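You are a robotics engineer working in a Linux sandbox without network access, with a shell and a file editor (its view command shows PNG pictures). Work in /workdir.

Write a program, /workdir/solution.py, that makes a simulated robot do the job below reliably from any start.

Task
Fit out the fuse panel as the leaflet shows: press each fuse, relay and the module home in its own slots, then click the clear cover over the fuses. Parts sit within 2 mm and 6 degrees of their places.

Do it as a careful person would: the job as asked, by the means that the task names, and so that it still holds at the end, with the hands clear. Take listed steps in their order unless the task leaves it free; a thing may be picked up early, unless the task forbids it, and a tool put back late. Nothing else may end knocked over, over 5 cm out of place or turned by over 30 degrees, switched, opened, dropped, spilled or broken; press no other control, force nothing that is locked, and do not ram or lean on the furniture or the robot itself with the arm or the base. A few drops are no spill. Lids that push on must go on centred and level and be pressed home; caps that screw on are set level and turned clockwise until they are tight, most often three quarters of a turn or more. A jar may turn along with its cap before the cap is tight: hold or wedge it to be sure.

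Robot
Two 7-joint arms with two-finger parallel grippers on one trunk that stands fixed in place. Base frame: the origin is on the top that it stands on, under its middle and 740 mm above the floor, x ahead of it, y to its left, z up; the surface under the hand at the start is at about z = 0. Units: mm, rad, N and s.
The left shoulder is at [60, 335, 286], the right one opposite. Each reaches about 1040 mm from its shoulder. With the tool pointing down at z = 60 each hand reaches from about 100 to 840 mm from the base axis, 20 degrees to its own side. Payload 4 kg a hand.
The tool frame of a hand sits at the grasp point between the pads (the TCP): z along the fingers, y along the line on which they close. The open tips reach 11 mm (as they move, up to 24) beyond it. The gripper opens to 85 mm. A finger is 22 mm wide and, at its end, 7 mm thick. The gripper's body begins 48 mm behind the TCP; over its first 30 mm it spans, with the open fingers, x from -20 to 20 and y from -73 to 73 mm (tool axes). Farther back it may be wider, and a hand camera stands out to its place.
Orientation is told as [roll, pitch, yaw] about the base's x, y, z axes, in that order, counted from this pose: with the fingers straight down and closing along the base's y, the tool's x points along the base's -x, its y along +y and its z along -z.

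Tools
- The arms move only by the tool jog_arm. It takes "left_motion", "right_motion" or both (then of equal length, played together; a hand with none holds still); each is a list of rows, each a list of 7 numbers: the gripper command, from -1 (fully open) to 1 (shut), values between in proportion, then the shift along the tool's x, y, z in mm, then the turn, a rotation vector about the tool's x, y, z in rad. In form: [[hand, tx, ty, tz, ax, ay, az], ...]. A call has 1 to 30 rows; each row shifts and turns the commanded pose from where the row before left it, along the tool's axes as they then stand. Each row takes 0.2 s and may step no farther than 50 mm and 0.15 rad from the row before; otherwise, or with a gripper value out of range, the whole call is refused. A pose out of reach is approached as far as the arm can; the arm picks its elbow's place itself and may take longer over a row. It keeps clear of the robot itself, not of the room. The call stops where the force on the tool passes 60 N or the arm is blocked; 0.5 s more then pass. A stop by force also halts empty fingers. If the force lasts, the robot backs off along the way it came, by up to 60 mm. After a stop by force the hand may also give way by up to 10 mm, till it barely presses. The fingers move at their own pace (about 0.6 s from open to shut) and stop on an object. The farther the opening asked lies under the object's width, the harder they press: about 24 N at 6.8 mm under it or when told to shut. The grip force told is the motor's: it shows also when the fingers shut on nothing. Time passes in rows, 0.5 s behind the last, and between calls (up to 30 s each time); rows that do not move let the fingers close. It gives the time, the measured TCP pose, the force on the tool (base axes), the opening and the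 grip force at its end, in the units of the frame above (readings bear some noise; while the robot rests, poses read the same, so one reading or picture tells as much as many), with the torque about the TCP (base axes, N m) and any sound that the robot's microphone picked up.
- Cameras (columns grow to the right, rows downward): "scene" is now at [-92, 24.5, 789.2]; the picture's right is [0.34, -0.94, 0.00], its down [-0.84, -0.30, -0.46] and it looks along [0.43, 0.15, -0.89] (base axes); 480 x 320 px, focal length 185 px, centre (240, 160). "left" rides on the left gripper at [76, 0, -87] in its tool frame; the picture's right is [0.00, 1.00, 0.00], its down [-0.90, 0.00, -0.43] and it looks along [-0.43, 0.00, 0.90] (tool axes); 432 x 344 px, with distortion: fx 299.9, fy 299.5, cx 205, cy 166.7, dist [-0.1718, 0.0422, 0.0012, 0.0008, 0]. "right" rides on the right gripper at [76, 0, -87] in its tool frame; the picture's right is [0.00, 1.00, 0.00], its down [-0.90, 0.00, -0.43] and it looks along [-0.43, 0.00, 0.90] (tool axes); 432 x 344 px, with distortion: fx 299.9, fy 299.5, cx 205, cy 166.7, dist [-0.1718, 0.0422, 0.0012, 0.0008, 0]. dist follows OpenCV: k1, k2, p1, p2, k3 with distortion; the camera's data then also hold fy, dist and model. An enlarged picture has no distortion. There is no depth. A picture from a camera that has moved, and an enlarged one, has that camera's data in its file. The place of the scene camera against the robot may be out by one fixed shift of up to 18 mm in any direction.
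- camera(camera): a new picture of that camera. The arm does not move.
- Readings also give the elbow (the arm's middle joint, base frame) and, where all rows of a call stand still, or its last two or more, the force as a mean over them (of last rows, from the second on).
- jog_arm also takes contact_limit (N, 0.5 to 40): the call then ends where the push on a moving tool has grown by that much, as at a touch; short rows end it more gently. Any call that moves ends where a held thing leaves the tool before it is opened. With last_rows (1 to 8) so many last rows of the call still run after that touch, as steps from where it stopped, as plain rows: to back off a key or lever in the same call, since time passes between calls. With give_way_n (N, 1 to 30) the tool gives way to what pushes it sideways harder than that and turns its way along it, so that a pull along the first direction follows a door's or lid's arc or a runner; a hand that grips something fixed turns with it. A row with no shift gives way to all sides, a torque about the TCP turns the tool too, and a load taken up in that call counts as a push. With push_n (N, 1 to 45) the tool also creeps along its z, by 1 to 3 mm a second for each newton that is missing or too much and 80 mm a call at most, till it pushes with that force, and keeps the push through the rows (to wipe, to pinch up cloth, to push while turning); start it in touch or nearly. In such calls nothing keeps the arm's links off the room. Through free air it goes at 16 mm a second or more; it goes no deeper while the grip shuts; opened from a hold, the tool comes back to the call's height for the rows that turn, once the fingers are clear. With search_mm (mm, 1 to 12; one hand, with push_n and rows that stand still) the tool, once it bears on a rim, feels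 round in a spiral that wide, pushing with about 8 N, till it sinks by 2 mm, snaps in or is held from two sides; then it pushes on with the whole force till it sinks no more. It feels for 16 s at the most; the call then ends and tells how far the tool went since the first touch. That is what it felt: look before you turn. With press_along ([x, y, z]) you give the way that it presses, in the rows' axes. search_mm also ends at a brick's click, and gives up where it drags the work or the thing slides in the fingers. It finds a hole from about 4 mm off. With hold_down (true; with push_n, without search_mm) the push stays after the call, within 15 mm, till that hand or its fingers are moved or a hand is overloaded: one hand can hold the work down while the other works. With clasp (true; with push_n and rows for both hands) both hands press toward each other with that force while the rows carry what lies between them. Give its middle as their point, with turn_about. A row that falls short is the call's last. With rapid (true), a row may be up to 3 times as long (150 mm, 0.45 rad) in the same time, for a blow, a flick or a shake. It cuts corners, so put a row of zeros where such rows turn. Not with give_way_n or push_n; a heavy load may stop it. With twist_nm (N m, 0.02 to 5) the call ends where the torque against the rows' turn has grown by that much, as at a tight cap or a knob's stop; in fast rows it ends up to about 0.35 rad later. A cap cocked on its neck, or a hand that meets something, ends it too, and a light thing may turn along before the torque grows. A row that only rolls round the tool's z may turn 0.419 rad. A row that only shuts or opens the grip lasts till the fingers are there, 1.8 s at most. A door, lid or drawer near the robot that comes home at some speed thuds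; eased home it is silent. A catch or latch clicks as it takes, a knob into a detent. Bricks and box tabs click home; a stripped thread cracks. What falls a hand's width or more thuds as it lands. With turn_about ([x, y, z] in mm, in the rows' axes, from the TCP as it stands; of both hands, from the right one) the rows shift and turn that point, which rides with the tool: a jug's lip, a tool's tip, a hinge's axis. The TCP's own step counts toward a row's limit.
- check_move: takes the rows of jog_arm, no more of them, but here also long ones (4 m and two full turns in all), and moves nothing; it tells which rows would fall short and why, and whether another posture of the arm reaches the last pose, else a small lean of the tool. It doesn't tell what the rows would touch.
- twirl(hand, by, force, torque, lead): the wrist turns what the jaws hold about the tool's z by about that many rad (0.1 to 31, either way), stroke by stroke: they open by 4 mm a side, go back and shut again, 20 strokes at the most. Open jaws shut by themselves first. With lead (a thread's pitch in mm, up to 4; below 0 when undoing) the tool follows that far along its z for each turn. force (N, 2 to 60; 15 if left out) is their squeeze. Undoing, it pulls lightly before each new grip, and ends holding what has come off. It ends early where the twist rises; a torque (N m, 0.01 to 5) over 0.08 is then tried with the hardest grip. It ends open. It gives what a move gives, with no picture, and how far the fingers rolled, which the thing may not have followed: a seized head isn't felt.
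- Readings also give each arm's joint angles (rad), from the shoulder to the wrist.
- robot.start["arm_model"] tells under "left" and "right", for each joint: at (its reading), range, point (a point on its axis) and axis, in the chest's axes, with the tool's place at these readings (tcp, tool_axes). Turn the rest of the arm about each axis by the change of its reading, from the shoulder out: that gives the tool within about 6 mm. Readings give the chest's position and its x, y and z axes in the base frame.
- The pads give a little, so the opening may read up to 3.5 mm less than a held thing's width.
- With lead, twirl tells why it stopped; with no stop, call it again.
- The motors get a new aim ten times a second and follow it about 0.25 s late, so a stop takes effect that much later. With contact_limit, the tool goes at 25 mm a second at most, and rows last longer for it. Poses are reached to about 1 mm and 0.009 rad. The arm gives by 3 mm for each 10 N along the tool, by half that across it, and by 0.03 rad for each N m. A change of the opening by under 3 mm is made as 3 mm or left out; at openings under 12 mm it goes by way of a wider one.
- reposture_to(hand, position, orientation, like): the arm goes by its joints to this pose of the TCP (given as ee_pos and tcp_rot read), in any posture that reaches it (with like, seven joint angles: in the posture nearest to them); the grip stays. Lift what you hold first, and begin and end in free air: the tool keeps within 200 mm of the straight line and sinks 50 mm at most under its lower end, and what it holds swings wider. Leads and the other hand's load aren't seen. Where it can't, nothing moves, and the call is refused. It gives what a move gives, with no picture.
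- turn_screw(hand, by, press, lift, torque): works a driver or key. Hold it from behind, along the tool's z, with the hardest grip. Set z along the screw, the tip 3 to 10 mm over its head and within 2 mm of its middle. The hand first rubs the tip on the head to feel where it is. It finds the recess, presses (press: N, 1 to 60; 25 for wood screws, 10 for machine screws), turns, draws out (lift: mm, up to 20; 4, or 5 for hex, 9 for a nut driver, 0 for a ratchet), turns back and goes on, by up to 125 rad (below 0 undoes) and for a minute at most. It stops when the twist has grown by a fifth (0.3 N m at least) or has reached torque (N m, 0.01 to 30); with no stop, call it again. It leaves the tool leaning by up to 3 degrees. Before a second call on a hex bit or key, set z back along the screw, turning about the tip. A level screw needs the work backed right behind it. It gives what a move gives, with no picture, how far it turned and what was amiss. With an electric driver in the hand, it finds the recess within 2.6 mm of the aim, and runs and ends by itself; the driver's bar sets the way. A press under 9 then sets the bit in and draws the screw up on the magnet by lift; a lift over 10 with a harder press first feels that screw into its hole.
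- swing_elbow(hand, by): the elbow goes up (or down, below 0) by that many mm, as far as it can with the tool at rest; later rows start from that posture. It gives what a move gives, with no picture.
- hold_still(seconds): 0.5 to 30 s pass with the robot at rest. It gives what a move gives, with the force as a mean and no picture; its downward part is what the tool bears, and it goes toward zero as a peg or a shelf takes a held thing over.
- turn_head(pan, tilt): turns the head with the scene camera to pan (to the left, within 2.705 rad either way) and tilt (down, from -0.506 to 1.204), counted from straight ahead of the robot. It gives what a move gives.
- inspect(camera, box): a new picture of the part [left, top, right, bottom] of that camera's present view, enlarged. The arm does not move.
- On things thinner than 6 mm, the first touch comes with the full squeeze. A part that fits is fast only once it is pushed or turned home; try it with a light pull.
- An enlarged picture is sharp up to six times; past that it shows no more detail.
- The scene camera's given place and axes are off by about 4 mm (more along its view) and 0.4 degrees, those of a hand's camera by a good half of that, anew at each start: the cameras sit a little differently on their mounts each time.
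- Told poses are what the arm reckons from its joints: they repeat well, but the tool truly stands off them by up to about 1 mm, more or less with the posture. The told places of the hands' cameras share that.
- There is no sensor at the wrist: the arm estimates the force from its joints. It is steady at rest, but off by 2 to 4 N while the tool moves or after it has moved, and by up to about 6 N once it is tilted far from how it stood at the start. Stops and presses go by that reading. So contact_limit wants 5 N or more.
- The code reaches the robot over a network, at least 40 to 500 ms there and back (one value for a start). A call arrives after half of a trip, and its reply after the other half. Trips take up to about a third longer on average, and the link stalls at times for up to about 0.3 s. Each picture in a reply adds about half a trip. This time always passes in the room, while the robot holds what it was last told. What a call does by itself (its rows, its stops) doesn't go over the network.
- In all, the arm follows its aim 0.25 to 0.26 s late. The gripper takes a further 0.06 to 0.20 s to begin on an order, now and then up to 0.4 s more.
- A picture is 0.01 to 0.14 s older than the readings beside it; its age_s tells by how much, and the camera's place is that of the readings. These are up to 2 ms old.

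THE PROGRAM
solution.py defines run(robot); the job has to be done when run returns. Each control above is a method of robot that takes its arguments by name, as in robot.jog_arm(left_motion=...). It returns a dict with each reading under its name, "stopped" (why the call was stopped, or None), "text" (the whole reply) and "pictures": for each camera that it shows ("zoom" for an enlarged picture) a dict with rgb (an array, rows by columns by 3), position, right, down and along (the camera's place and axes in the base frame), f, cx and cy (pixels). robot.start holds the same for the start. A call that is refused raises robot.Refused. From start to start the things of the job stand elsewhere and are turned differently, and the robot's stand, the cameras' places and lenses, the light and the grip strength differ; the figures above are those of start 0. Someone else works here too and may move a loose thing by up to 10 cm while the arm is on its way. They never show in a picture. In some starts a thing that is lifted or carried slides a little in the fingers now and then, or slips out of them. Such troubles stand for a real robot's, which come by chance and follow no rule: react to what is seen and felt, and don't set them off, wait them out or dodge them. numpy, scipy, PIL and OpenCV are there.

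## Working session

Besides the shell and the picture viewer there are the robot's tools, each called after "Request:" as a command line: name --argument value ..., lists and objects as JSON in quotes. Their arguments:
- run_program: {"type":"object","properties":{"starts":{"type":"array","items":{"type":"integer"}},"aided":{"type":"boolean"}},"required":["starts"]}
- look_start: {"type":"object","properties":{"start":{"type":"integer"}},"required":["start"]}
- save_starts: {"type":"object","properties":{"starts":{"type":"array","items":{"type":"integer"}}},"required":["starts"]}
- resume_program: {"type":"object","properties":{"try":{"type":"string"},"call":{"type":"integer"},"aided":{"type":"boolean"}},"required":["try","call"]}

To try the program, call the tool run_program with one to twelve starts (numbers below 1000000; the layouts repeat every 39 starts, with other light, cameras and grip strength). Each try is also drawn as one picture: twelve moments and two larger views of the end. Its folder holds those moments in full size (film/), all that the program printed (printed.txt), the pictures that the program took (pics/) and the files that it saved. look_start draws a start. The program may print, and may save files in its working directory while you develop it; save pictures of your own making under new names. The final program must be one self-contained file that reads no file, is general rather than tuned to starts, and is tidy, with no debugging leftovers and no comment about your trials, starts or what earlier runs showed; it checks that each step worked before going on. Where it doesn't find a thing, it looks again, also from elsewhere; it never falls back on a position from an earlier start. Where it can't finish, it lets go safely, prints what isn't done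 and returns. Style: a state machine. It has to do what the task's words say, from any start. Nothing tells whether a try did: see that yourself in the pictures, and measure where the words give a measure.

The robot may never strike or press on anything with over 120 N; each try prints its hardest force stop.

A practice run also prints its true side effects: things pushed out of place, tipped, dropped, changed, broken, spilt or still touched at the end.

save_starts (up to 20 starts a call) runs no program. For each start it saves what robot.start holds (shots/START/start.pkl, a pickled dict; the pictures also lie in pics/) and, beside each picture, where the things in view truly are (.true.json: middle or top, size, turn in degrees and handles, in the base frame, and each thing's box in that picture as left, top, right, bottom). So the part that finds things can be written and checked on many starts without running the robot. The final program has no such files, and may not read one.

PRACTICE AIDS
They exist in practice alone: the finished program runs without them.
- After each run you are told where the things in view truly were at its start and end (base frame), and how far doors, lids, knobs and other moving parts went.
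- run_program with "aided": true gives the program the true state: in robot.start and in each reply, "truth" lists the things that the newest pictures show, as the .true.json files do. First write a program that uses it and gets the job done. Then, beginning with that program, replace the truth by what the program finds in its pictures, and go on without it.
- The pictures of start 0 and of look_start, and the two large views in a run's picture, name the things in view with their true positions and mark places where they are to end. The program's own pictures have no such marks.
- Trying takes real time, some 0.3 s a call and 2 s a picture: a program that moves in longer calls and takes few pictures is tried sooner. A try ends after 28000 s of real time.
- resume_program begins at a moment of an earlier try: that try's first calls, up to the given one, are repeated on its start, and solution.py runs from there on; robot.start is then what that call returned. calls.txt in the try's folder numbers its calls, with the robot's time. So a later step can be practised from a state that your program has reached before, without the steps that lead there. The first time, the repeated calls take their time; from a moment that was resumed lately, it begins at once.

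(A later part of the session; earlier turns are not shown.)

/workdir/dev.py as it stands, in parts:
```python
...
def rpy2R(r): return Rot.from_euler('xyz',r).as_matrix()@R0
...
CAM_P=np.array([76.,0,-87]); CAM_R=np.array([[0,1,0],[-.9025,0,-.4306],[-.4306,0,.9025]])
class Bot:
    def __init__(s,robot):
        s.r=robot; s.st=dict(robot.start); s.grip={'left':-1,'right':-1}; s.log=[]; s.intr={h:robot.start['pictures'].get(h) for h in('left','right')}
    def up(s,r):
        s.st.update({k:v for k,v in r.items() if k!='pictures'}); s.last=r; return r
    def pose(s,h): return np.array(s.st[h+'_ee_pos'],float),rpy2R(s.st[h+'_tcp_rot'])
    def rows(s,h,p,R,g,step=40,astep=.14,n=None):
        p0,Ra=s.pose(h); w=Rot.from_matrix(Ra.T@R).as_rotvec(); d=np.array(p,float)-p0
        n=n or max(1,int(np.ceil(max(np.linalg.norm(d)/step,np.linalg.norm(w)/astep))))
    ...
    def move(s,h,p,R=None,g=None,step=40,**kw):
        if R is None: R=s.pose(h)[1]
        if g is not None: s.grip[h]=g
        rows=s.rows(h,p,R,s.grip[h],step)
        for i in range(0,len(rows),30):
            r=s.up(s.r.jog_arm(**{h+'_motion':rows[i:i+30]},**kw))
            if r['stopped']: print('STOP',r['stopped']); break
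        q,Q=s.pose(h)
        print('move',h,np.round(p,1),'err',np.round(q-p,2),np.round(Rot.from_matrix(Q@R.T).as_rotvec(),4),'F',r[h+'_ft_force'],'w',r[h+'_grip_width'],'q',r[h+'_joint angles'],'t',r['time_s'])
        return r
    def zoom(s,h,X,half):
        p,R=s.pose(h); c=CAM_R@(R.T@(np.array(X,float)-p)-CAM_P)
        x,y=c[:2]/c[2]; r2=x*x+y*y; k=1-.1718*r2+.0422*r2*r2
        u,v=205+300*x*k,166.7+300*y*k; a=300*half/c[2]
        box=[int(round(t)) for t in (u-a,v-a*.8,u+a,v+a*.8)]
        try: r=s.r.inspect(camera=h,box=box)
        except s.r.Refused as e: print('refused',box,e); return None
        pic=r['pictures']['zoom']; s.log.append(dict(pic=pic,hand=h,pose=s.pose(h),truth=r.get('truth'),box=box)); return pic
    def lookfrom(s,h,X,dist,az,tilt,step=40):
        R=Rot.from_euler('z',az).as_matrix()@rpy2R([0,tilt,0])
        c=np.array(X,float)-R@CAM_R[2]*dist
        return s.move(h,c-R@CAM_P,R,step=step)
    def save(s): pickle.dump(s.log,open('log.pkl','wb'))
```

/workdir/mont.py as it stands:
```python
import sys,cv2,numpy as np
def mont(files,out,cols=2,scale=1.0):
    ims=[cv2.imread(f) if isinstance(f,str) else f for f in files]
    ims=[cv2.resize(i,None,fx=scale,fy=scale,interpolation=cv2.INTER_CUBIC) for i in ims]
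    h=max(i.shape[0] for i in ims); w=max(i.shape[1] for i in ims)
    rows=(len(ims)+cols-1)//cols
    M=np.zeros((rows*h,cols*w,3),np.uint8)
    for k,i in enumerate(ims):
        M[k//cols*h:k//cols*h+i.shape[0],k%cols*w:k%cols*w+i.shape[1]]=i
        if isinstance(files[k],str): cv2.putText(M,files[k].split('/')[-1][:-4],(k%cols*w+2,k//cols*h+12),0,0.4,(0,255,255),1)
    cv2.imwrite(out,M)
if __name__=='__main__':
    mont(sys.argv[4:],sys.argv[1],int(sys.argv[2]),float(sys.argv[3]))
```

```bash
cd /workdir; python3 mont.py v/a.png 3 1.25 $(for s in 3 4 7 12 14 16; do ls runs/005_start$s/pics/*zoom*.png | head -1; done) $(for s in 3 4 7 12 14 16; do ls runs/005_start$s/pics/*zoom*.png | head -2 | tail -1; done);  python3 mont.py v/b.png 2 1.4 $(for s in 4 12 14 16; do ls runs/005_start$s/pics/*zoom*.png | tail -1; done)
```

```text
(no output)
```

View /workdir/v/a.png

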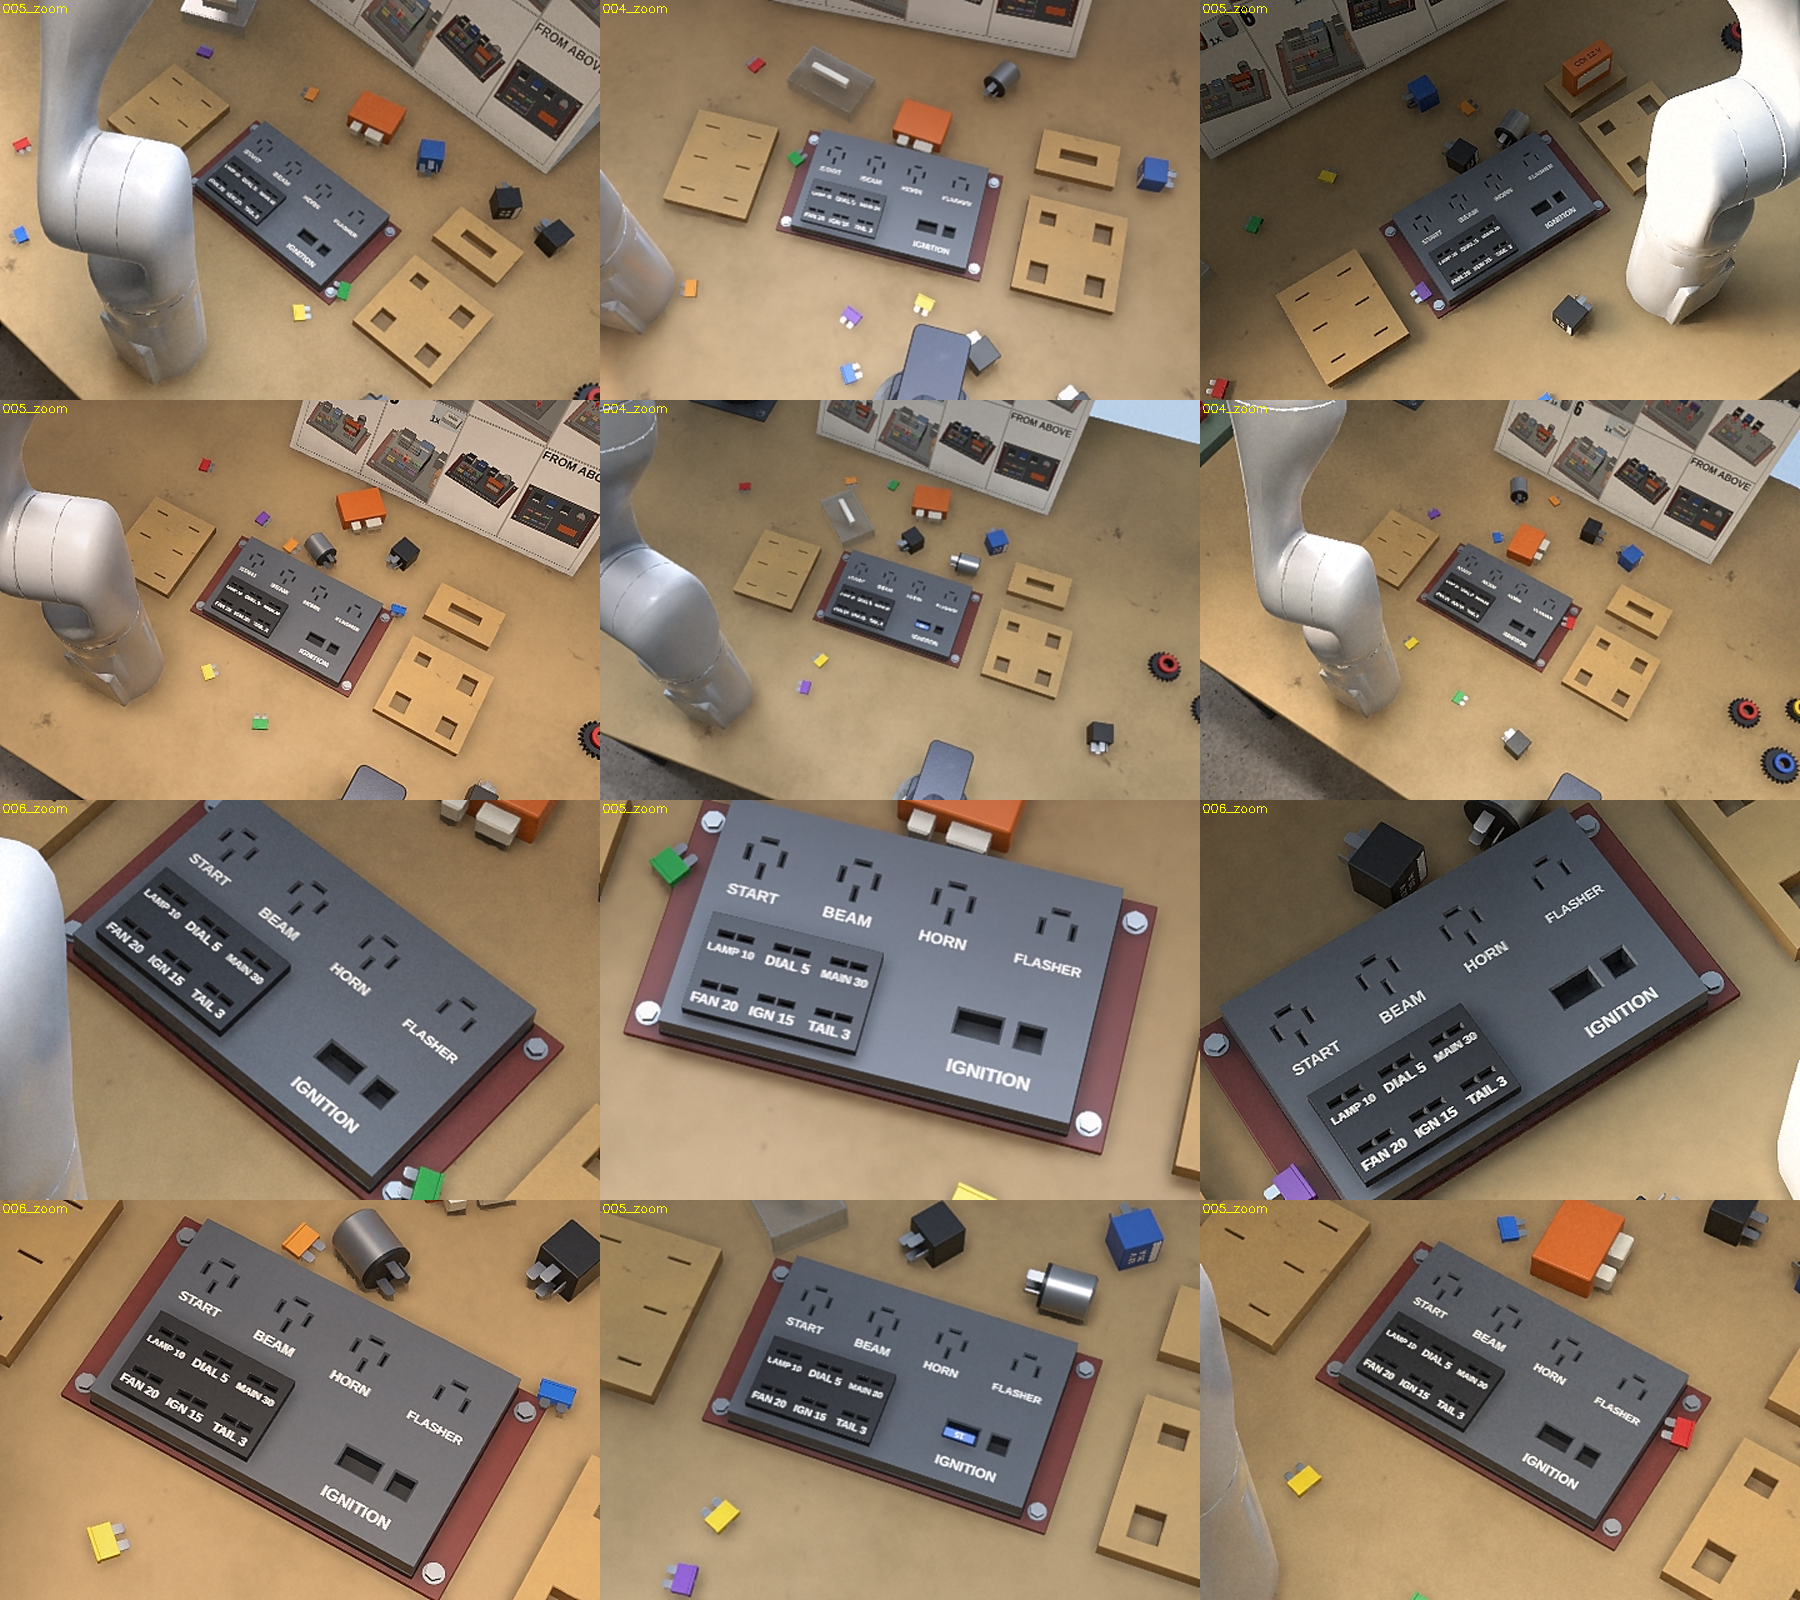

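View /workdir/v/b.png

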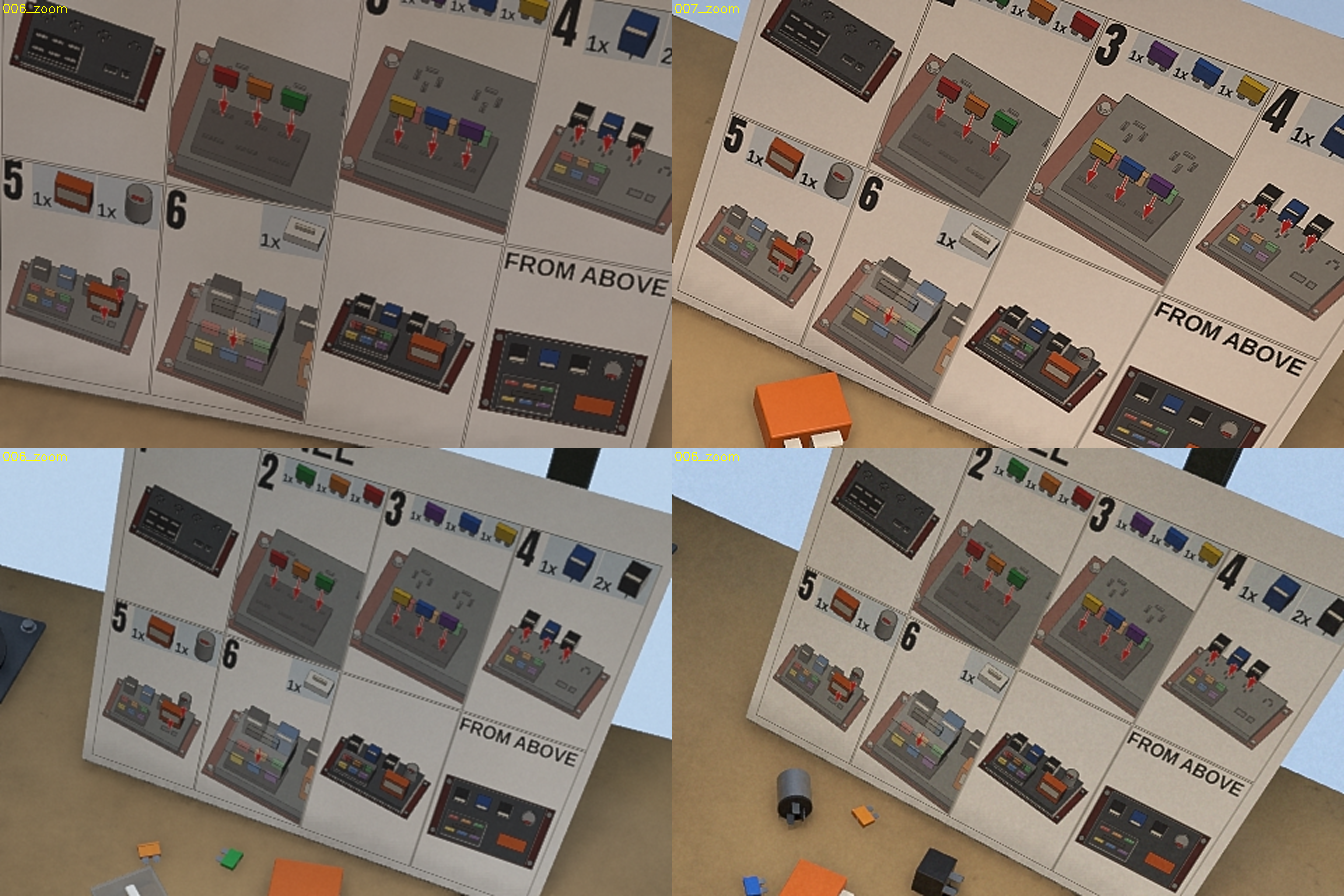

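```bash
cd /workdir
cat > solution.py <<'E'
import sys,os; sys.path.insert(0,'/workdir')
from dev import *
def frame(x,z): x=np.array(x,float); z=np.array(z,float); return np.column_stack([x,np.cross(z,x),z])
def yawR(a): return rpy2R([0,0,a])
def run(robot):
    b=Bot(robot); s=np.sqrt(.5)
    H=np.array([330,0,170.])
    RA=frame([0,s,-s],[0,-s,-s]); RB=frame([1,0,0],[0,s,-s])
    b.move('right',[380,-300,300],yawR(-1.5)); b.move('right',[380,-300,300],yawR(-3.1))
    print(b.last['text'][-330:])
    b.move('left',[380,300,300],yawR(-1.57))
    print(b.last['text'][:430])
    b.move('left',H-RA[:,2]*20,RA,g=1-2*19/85)
    tipA=H
    b.move('right',H-RB[:,2]*120,RB,g=1-2*14/85)
    b.zoom('left',H-RB[:,2]*30,50); b.zoom('right',H,50)
    for d in (60,45,36):
        r=b.move('right',H-RB[:,2]*d,RB,contact_limit=8); print(r['text'].split('time_s')[0])
    b.zoom('left',H-RB[:,2]*10,35); b.zoom('right',H,35)
    r=b.move('right',H-RB[:,2]*28,RB,contact_limit=8,step=2); print(r['text'].split('time_s')[0])
    b.zoom('left',H-RB[:,2]*10,35); b.zoom('right',H,35)
    b.move('right',H-RB[:,2]*100,RB)
    b.save()
E
```

```text
(no output)
```

Request:
run_program --starts '[0]'

```text
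start 0: the program ran to its end; ended at 21 s after 16 calls; force stops 0; side effects: none; picture: runs/006_start0/film.png
truly, at the start (base frame, mm): red fuse middle [446.0, 232.0, 2.0], turned -110.0 degrees; orange fuse middle [389.0, 449.0, 2.0], turned 73.0 degrees; green fuse middle [323.0, 419.0, 2.0], turned -74.0 degrees; yellow fuse middle [423.0, 109.0, 2.0], turned 114.0 degrees; black relay middle [415.0, 49.0, 14.0], turned -55.0 degrees; blue relay middle [318.0, -171.0, 14.0], turned -49.0 degrees; black relay middle [177.0, 62.0, 14.0], turned -139.0 degrees; flasher relay middle [450.0, 175.0, 15.0], turned -73.0 degrees; ignition module middle [449.0, -54.0, 12.0], turned -87.0 degrees; fuse cover middle [375.0, 315.0, 18.0], turned -84.0 degrees; ignition holder middle [377.0, -52.0, 7.0], turned -90.0 degrees; fuse panel leaflet middle [599.0, 131.0, 133.0], turned -88.0 degrees; relay holder middle [264.0, -62.0, 7.0], turned -90.0 degrees; input shaft middle [442.0, -325.0, 59.0], turned -90.0 degrees; red banded input gear middle [312.0, -252.0, 10.0], turned -90.0 degrees; yellow banded input gear middle [357.0, -317.0, 10.0], turned -90.0 degrees
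truly, at the end (base frame, mm): red fuse middle [446.0, 232.0, 2.0], turned -110.0 degrees; orange fuse middle [389.0, 449.0, 2.0], turned 73.0 degrees; green fuse middle [323.0, 419.0, 2.0], turned -74.0 degrees; yellow fuse middle [423.0, 109.0, 2.0], turned 114.0 degrees; purple fuse middle [132.0, 255.0, 2.0], turned 104.0 degrees; black relay middle [415.0, 49.0, 14.0], turned -55.0 degrees; blue relay middle [318.0, -171.0, 14.0], turned -49.0 degrees; black relay middle [177.0, 62.0, 14.0], turned -139.0 degrees; flasher relay middle [450.0, 175.0, 15.0], turned -73.0 degrees; ignition module middle [449.0, -54.0, 12.0], turned -87.0 degrees; fuse cover middle [375.0, 315.0, 18.0], turned -84.0 degrees; ignition holder middle [377.0, -52.0, 7.0], turned -90.0 degrees; relay holder middle [264.0, -62.0, 7.0], turned -90.0 degrees; red banded input gear middle [312.0, -252.0, 10.0], turned -90.0 degrees; fuse panel leaflet middle [599.0, 131.0, 133.0], turned -88.0 degrees; input shaft middle [442.0, -325.0, 59.0], turned -90.0 degrees
move right [ 380 -300  300] err [-0.2  0.   0.2] [0.0048 0.0024 0.001 ] F [-0.2, -0.6, -1.2] w 85.2 q [0.115, 0.052, 0.033, 1.831, -0.007, 1.26, 1.562] t 2.9
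move right [ 380 -300  300] err [ 0.3 -0.2 -0.3] [ 0.0002 -0.004  -0.003 ] F [-1.4, -0.7, 0.0] w 85.2 q [0.162, 0.049, 0.079, 1.836, -0.003, 1.255, -0.047] t 5.9
5.2
right_finger_force: 0.1
right_joint angles: [0.162, 0.049, 0.079, 1.836, -0.003, 1.255, -0.047]
right_elbow: [82.1, -332.1, 705.9]
right joints allow a turn about the tool's z of: [2.967, -3.142]
chest position: [-0.0, -0.0, 285.7]
chest axes: [[1.0, 0.0, 0.0], [0.0, 1.0, 0.0], [0.0, 0.0, 1.0]]
head pan, tilt: [0.346, 1.096]
move left [380 300 300] err [ 0.  -0.5  0.7] [ 0.002 -0.002 -0.004] F [1.6, 1.8, 0.4] w 85.2 q [0.171, 0.049, 0.084, 1.833, -0.003, 1.258, -1.655] t 8.8
time_s: 8.8
left_ee_pos: [380.0, 299.5, 300.7]
left_tcp_rot: [0.002, 0.002, -1.574]
left_ft_force: [1.6, 1.8, 0.4]
left_moment: [-0.29, 0.24, -0.03]
left_grip_width: 85.2
left_finger_force: 0.1
left_joint angles: [0.171, 0.049, 0.084, 1.833, -0.003, 1.258, -1.655]
left_elbow: [82.1, 331.9, 706.0]
right_ee_pos: [380.3, -300.3, 299.7]
right_tcp_rot: [0.0, 0.004, -3.1]
right_ft_force: [-1.3, -0.7, 0.0]
right_moment: [0.13, 0.04, 
move left [330.   14.1 184.1] err [ 1.8  -0.04  0.66] [0.0014 0.005  0.0019] F [1.9, 2.1, -1.6] w 18.8 q [-0.105, 0.41, -0.565, 2.297, -1.29, 0.522, -0.799] t 11.3
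move right [330.  -84.9 254.9] err [-0.3  -0.15 -0.45] [-0.0124  0.007   0.0056] F [-1.2, -1.4, 0.2] w 13.5 q [0.024, 0.138, -0.086, 2.241, -0.99, 0.965, 0.571] t 13.1
refused [96, 183, 307, 352] 352 is not a number from 0 to 344
move right [330.  -42.4 212.4] err [-1.    0.13 -0.33] [ 0.0046 -0.003  -0.0036] F [-1.2, -0.8, 0.2] w 13.5 q [0.106, 0.258, -0.164, 2.311, -1.222, 0.771, 0.744] t 16.2

move right [330.  -31.8 201.8] err [ 0.7   0.72 -0.32] [ 0.0046 -0.003  -0.0016] F [-1.4, -1.1, 0.4] w 13.5 q [0.131, 0.297, -0.183, 2.313, -1.281, 0.728, 0.785] t 17.4

move right [330.  -25.5 195.5] err [0.1  0.06 0.64] [0.0026 0.005  0.0056] F [-1.6, -1.6, 0.0] w 13.5 q [0.143, 0.319, -0.192, 2.304, -1.292, 0.716, 0.789] t 18.3

move right [330.  -19.8 189.8] err [ 0.6 -2.   2.5] [-0.0014 -0.002  -0.0056] F [-1.6, -6.9, 5.0] w 14.0 q [0.155, 0.326, -0.201, 2.313, -1.328, 0.688, 0.81] t 20.1

move right [330.  -70.7 240.7] err [-0.9   2.31 -2.11] [-0.0004 -0.003   0.0016] F [-1.6, 0.6, 0.8] w 13.5 q [0.049, 0.178, -0.119, 2.278, -1.077, 0.885, 0.641] t 21.3
```

```bash
cd /workdir; python3 mont.py v/a.png 3 1.2 $(ls runs/006_start0/pics/*zoom*.png) runs/006_start0/film/10*
```

```text
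(no output)
```

View /workdir/v/a.png

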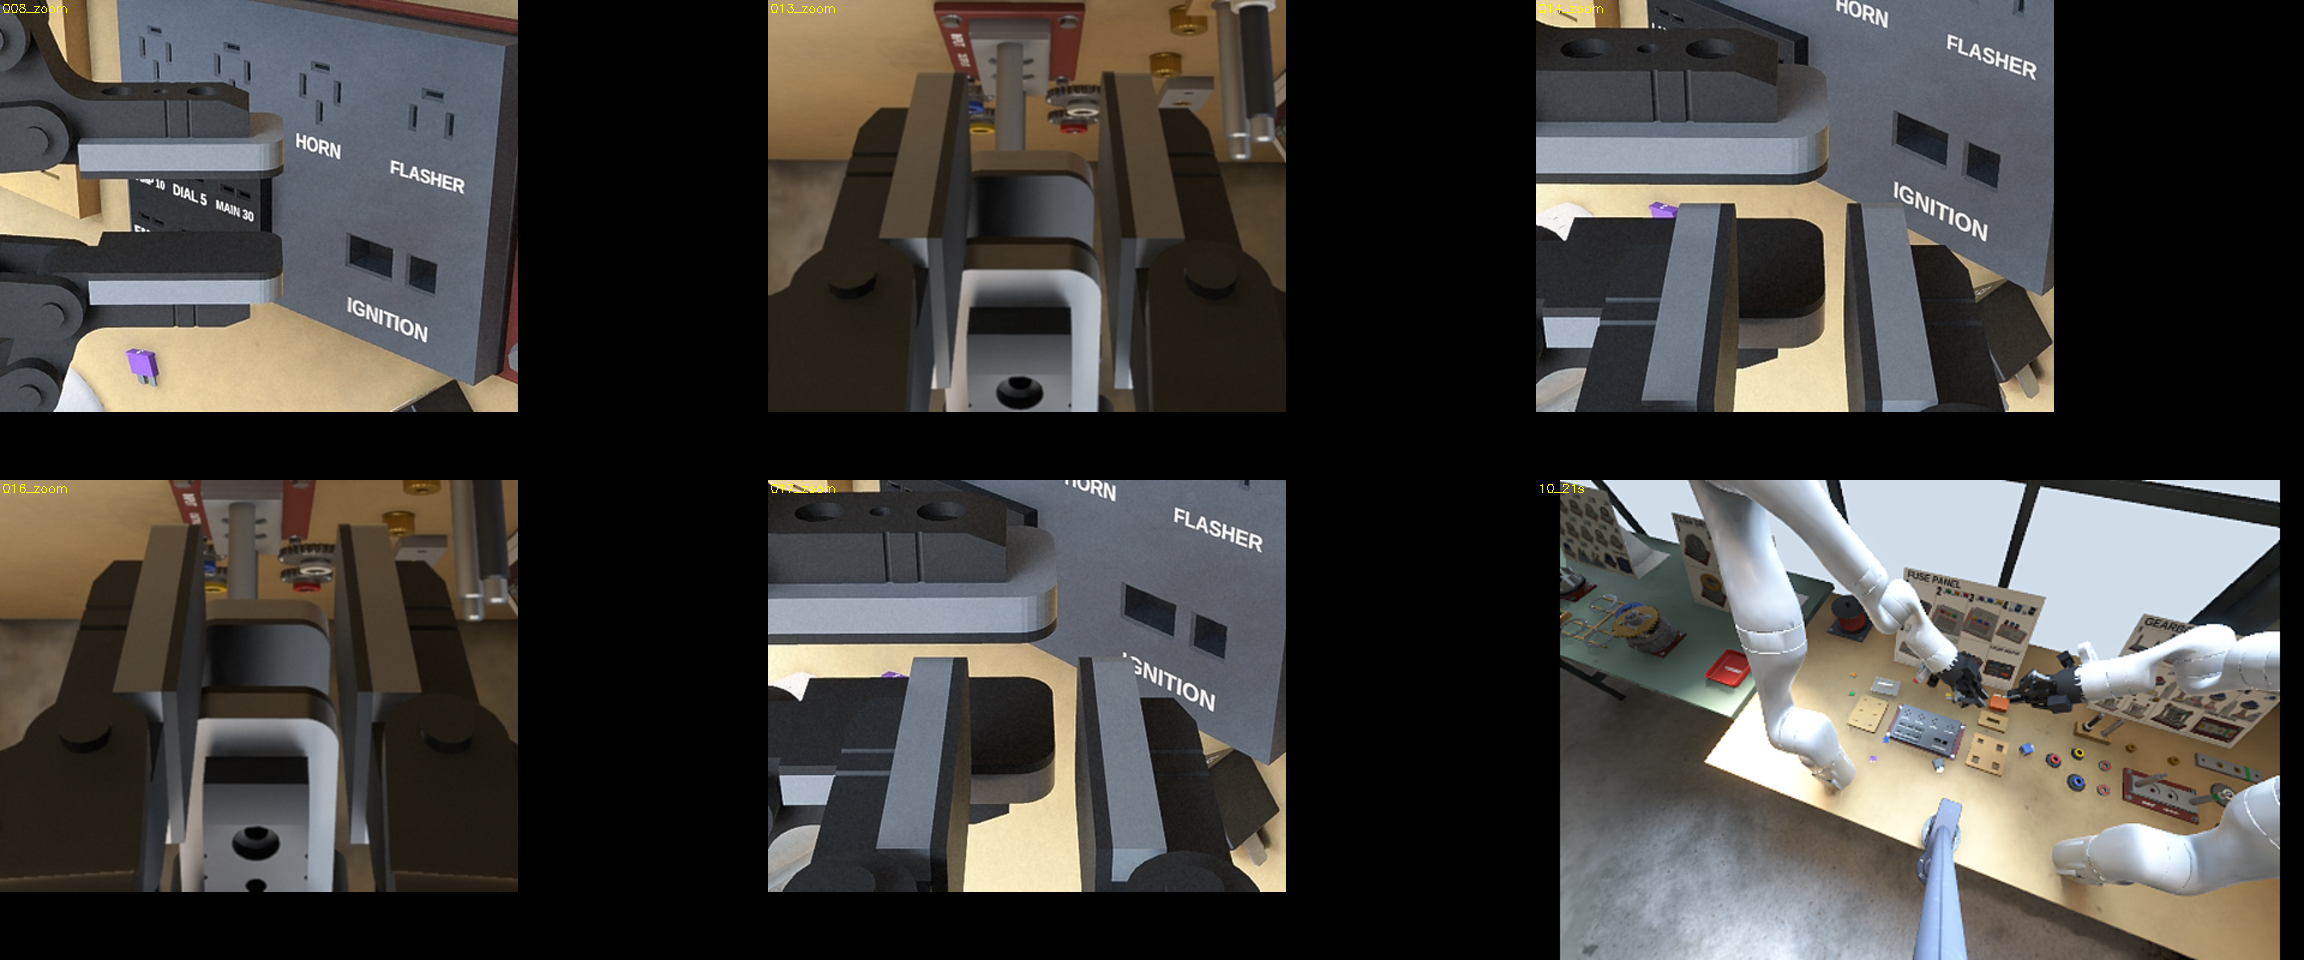

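```bash
cd /workdir; python3 - <<'E'
s=open('dev.py').read()
s=s.replace("box=[int(round(t)) for t in (u-a,v-a*.8,u+a,v+a*.8)]","u=np.clip(u,a,432-a); v=np.clip(v,a*.8,344-a*.8); box=[int(round(t)) for t in (u-a,v-a*.8,u+a,v+a*.8)]")
s=s.replace("        print('move',h","        if s.verbose: print('move',h").replace("class Bot:","def frame(x,z): x=np.array(x,float); z=np.array(z,float); return np.column_stack([x,np.cross(z,x),z])\ndef yawR(a): return rpy2R([0,0,a])\nclass Bot:\n    verbose=True")
s=s.replace("pose=s.pose(h),truth","pose=s.pose(h),width=s.st[h+'_grip_width'],st={k:v for k,v in s.st.items() if k not in('text','truth','pictures')},truth")
open('dev.py','w').write(s)
E
cat > solution.py <<'E'
import sys,os,time; sys.path.insert(0,'/workdir')
from dev import *
def run(robot):
    b=Bot(robot); b.verbose=False
    b.move('right',[380,-300,300],yawR(-1.5))
    b.move('left',[380,300,300],yawR(-1.57))
    rng=np.random.default_rng(0); t0=time.time()
    for k in range(4):
        P=np.array([260,170,90])+rng.uniform(-30,30,3); R=yawR(-1.57)
        out=[]
        for i in range(5):
            b.move('left',P,R); q,Q=b.pose('left'); out.append(f"{np.round(q-P,1)}{np.round(Rot.from_matrix(Q@R.T).as_rotvec()*1000).astype(int)}")
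        print(' '.join(out))
    print('real',time.time()-t0)
    for d in ([.3,0,0],[.3,0,0],[.3,0,0],[-.3,0,0],[-.3,0,0],[-.3,0,0],[0,0,0],[0,.5,0],[0,.5,0],[0,-.5,0],[0,-.5,0],[0,0,5],[0,0,5],[0,0,-5]):
        b.up(robot.jog_arm(left_motion=[[-1]+d+[0,0,0]])); q,Q=b.pose('left'); print(d,np.round(R.T@(q-P),1),np.round(Rot.from_matrix(Q@R.T).as_rotvec()*1000).astype(int))
    b.up(robot.hold_still(seconds=3)); q,Q=b.pose('left'); print('hold',np.round(R.T@(q-P),1))
    t0=time.time()
    for w in (85,60,35,20,8,0):
        b.up(robot.jog_arm(left_motion=[[1-2*w/85,0,0,0,0,0,0]])); print(w,b.st['left_grip_width'],b.st['left_finger_force'])
        p,R=b.pose('left'); b.zoom('left',p+R[:,2]*5,w/2+18)
    print('real',time.time()-t0)
    b.grip['left']=-1
    # panel from four sides, parts from two
    for az in (-1.57,-3.14):
        b.lookfrom('left',[265,135,24],250,az,0.0)
        b.zoom('left',[265,135,24],115); b.zoom('left',[245,180,28],50); b.zoom('left',[245,90,24],40); b.zoom('left',[300,190,24],40); b.zoom('left',[300,85,24],40)
    b.save()
E
```

```text
(no output)
```

Request:
run_program --starts '[0]' --aided true

```text
start 0: the program ran to its end; ended at 49 s after 61 calls; force stops 0; side effects: none; picture: runs/007_start0/film.png
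truly, at the start (base frame, mm): red fuse middle [446.0, 232.0, 2.0], turned -110.0 degrees; orange fuse middle [389.0, 449.0, 2.0], turned 73.0 degrees; green fuse middle [323.0, 419.0, 2.0], turned -74.0 degrees; yellow fuse middle [423.0, 109.0, 2.0], turned 114.0 degrees; black relay middle [415.0, 49.0, 14.0], turned -55.0 degrees; blue relay middle [318.0, -171.0, 14.0], turned -49.0 degrees; black relay middle [177.0, 62.0, 14.0], turned -139.0 degrees; flasher relay middle [450.0, 175.0, 15.0], turned -73.0 degrees; ignition module middle [449.0, -54.0, 12.0], turned -87.0 degrees; fuse cover middle [375.0, 315.0, 18.0], turned -84.0 degrees; ignition holder middle [377.0, -52.0, 7.0], turned -90.0 degrees; fuse panel leaflet middle [599.0, 131.0, 133.0], turned -88.0 degrees; relay holder middle [264.0, -62.0, 7.0], turned -90.0 degrees; input shaft middle [442.0, -325.0, 59.0], turned -90.0 degrees; red banded input gear middle [312.0, -252.0, 10.0], turned -90.0 degrees; yellow banded input gear middle [357.0, -317.0, 10.0], turned -90.0 degrees
truly, at the end (base frame, mm): red fuse middle [446.0, 232.0, 2.0], turned -110.0 degrees; orange fuse middle [389.0, 449.0, 2.0], turned 73.0 degrees; green fuse middle [323.0, 419.0, 2.0], turned -74.0 degrees; yellow fuse middle [423.0, 109.0, 2.0], turned 114.0 degrees; black relay middle [415.0, 49.0, 14.0], turned -55.0 degrees; blue relay middle [318.0, -171.0, 14.0], turned -49.0 degrees; black relay middle [177.0, 62.0, 14.0], turned -139.0 degrees; flasher relay middle [450.0, 175.0, 15.0], turned -73.0 degrees; ignition module middle [449.0, -54.0, 12.0], turned -87.0 degrees; fuse cover middle [375.0, 315.0, 18.0], turned -84.0 degrees; relay holder middle [264.0, -62.0, 7.0], turned -90.0 degrees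; fuse holder middle [268.0, 333.0, 7.0], turned -90.0 degrees; ignition holder middle [377.0, -52.0, 7.0], turned -90.0 degrees; input shaft middle [442.0, -325.0, 59.0], turned -90.0 degrees; output shaft middle [442.0, -379.0, 59.0], turned -90.0 degrees; yellow banded input gear middle [357.0, -317.0, 10.0], turned -90.0 degrees
[-1.3 -0.5  0.1][-2  0 -2] [0.4 0.2 0.5][-4  0 -2] [ 0.4  0.4 -0.7][ 6  3 -3] [-0.2 -0.4  0.1][-4  0  6] [-0.2 -0.3  0. ][ 5 -3  1]
[ 0.4  0.8 -0.4][-4  0 -1] [ 0.  -0.6  0.7][-2  2 -1] [-0.5  0.4 -0.4][0 4 0] [ 0.9 -0.5  0.8][ 2 -5 -1] [-0.5  0.4 -0.5][ 3 -5 -1]
[-0.3  0.  -0.1][ 0  5 -1] [-0.4  0.1 -0.2][ 0  3 -1] [ 0.7  0.5 -0.1][ 0  3 -1] [-0.2 -0.9  0.8][ 4 -5  8] [-0.3  0.7 -0.1][-5  1 -8]
[ 0.5 -0.3 -1.2][-2  0  1] [ 0.1 -0.4  0.6][-2 -4  1] [0.2 0.4 0.2][ 7 -1  1] [-0.6 -0.5  0.4][-3  5  1] [-0.2  0.5 -0.8][-2 -3  1]
real 4.3847432136535645
[0.3, 0, 0] [ 0.5 -0.1  0.7] [-2 -3  1]
[0.3, 0, 0] [ 0.6 -0.1  0.8] [-2 -3  1]
[0.3, 0, 0] [ 0.6 -0.1  0.8] [-2 -3  1]
[-0.3, 0, 0] [ 0.6 -0.1  0.8] [-2 -3  1]
[-0.3, 0, 0] [ 0.6 -0.1  0.8] [-2 -3  1]
[-0.3, 0, 0] [ 0.6 -0.1  0.8] [-2 -3  1]
[0, 0, 0] [ 0.6 -0.1  0.8] [-2 -3  1]
[0, 0.5, 0] [-0.1  1.1  0.9] [-2 -3  1]
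[0, 0.5, 0] [0.1 0.7 0.8] [-2 -3  1]
[0, -0.5, 0] [0.1 0.7 0.8] [-2 -3  1]
[0, -0.5, 0] [0.1 0.7 0.8] [-2 -3  1]
[0, 0, 5] [ 0.7 -0.4  6. ] [ 0 -3  1]
[0, 0, 5] [ 0.1  0.7 10.7] [-2 -3  1]
[0, 0, -5] [0.6 0.1 5.5] [-2 -3  1]
hold [0.6 0.1 5.8]
85 85.2 0.1
60 60.5 0.0
35 35.2 0.1
20 20.5 0.0
8 8.5 0.0
0 0.0 18.8
real 3.100783348083496
```

```bash
cd /workdir
cat > geo.py <<'E'
import numpy as np,cv2,pickle
def proj(pic,X):
    d=np.asarray(X,float)-pic['position']; z=d@pic['along']
    return np.stack([pic['cx']+pic['f']*(d@pic['right'])/z,pic['cy']+pic['f']*(d@pic['down'])/z],-1)
def ray(pic,u,v):
    d=pic['along']+pic['right']*(u-pic['cx'])/pic['f']+pic['down']*(v-pic['cy'])/pic['f']; return d/np.linalg.norm(d)
def onz(pic,u,v,z):
    d=ray(pic,u,v); return pic['position']+d*(z-pic['position'][2])/d[2]
def rect(pic,o,ex,ey,xr,yr,res):
    xs=np.arange(xr[0],xr[1],res); ys=np.arange(yr[0],yr[1],res)
    X=np.asarray(o,float)+xs[None,:,None]*np.asarray(ex,float)+ys[:,None,None]*np.asarray(ey,float)
    uv=proj(pic,X).astype(np.float32)-.5
    return cv2.remap(pic['rgb'],uv[...,0],uv[...,1],cv2.INTER_CUBIC)
def grid(im,xr,yr,res,step=10):
    im=im.copy()
    for x in np.arange(np.ceil(xr[0]/step)*step,xr[1],step):
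        c=int(round((x-xr[0])/res)); im[::4,min(c,im.shape[1]-1)]=(255,255,0); cv2.putText(im,str(int(x)),(c+1,10),0,.35,(0,255,0),1)
    for y in np.arange(np.ceil(yr[0]/step)*step,yr[1],step):
        c=int(round((y-yr[0])/res)); im[min(c,im.shape[0]-1),::4]=(255,255,0); cv2.putText(im,str(int(y)),(0,c-2),0,.35,(0,255,0),1)
    return im
def tri(obs):
    A=np.zeros((3,3)); b=np.zeros(3)
    for pic,u,v in obs:
        d=ray(pic,u,v); M=np.eye(3)-np.outer(d,d); A+=M; b+=M@pic['position']
    return np.linalg.solve(A,b)
E
python3 - <<'E'
from geo import *
from mont import mont
L=pickle.load(open('runs/004_start0/log.pkl','rb')); M=pickle.load(open('runs/007_start0/log.pkl','rb'))
# find plane heights by correlation between views
def best(a,b,xr,yr):
    out=[]
    for z in np.arange(0,40,1.):
        A=cv2.cvtColor(rect(a,[0,0,z],[0,1,0],[1,0,0],yr,xr,.25),7).astype(np.float32); B=cv2.cvtColor(rect(b,[0,0,z],[0,1,0],[1,0,0],yr,xr,.25),7).astype(np.float32)
        r=cv2.matchTemplate(A,B[24:-24,24:-24],cv2.TM_CCOEFF_NORMED); _,m,_,l=cv2.minMaxLoc(r); out.append((z,(np.array(l)-24)*.25,m))
    return [o for o in out if np.linalg.norm(o[1])<1.6]
for nm,i,j,xr,yr in(('block',1,7,(222,270),(140,215)),('top',4,8,(222,265),(62,110))):
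    print(nm,best(L[i]['pic'],L[j]['pic'],xr,yr))
print('block',best(M[7]['pic'],M[12]['pic'],(222,270),(140,215)))
print('top',best(M[8]['pic'],M[13]['pic'],(222,265),(62,110)))
xr=(20,250);yr=(195,340)
a=grid(rect(L[0]['pic'],[0,0,24],[0,1,0],[1,0,0],xr,yr,.2),xr,yr,.2)
mont([a[...,::-1],np.hstack([M[k]['pic']['rgb'][...,::-1] for k in (6,11,0)])],'v/a.png',1)
E
```

```text
block [(np.float64(27.0), array([ 0. , -1.5]), 0.9092293381690979), (np.float64(28.0), array([ 0.25, -0.75]), 0.9010795950889587), (np.float64(29.0), array([0.5 , 0.25]), 0.8970452547073364)]
top [(np.float64(21.0), array([ 0.75, -1.  ]), 0.8844375014305115), (np.float64(22.0), array([1., 0.]), 0.884330689907074), (np.float64(23.0), array([1.25, 0.75]), 0.885815441608429)]
block []
top []
```

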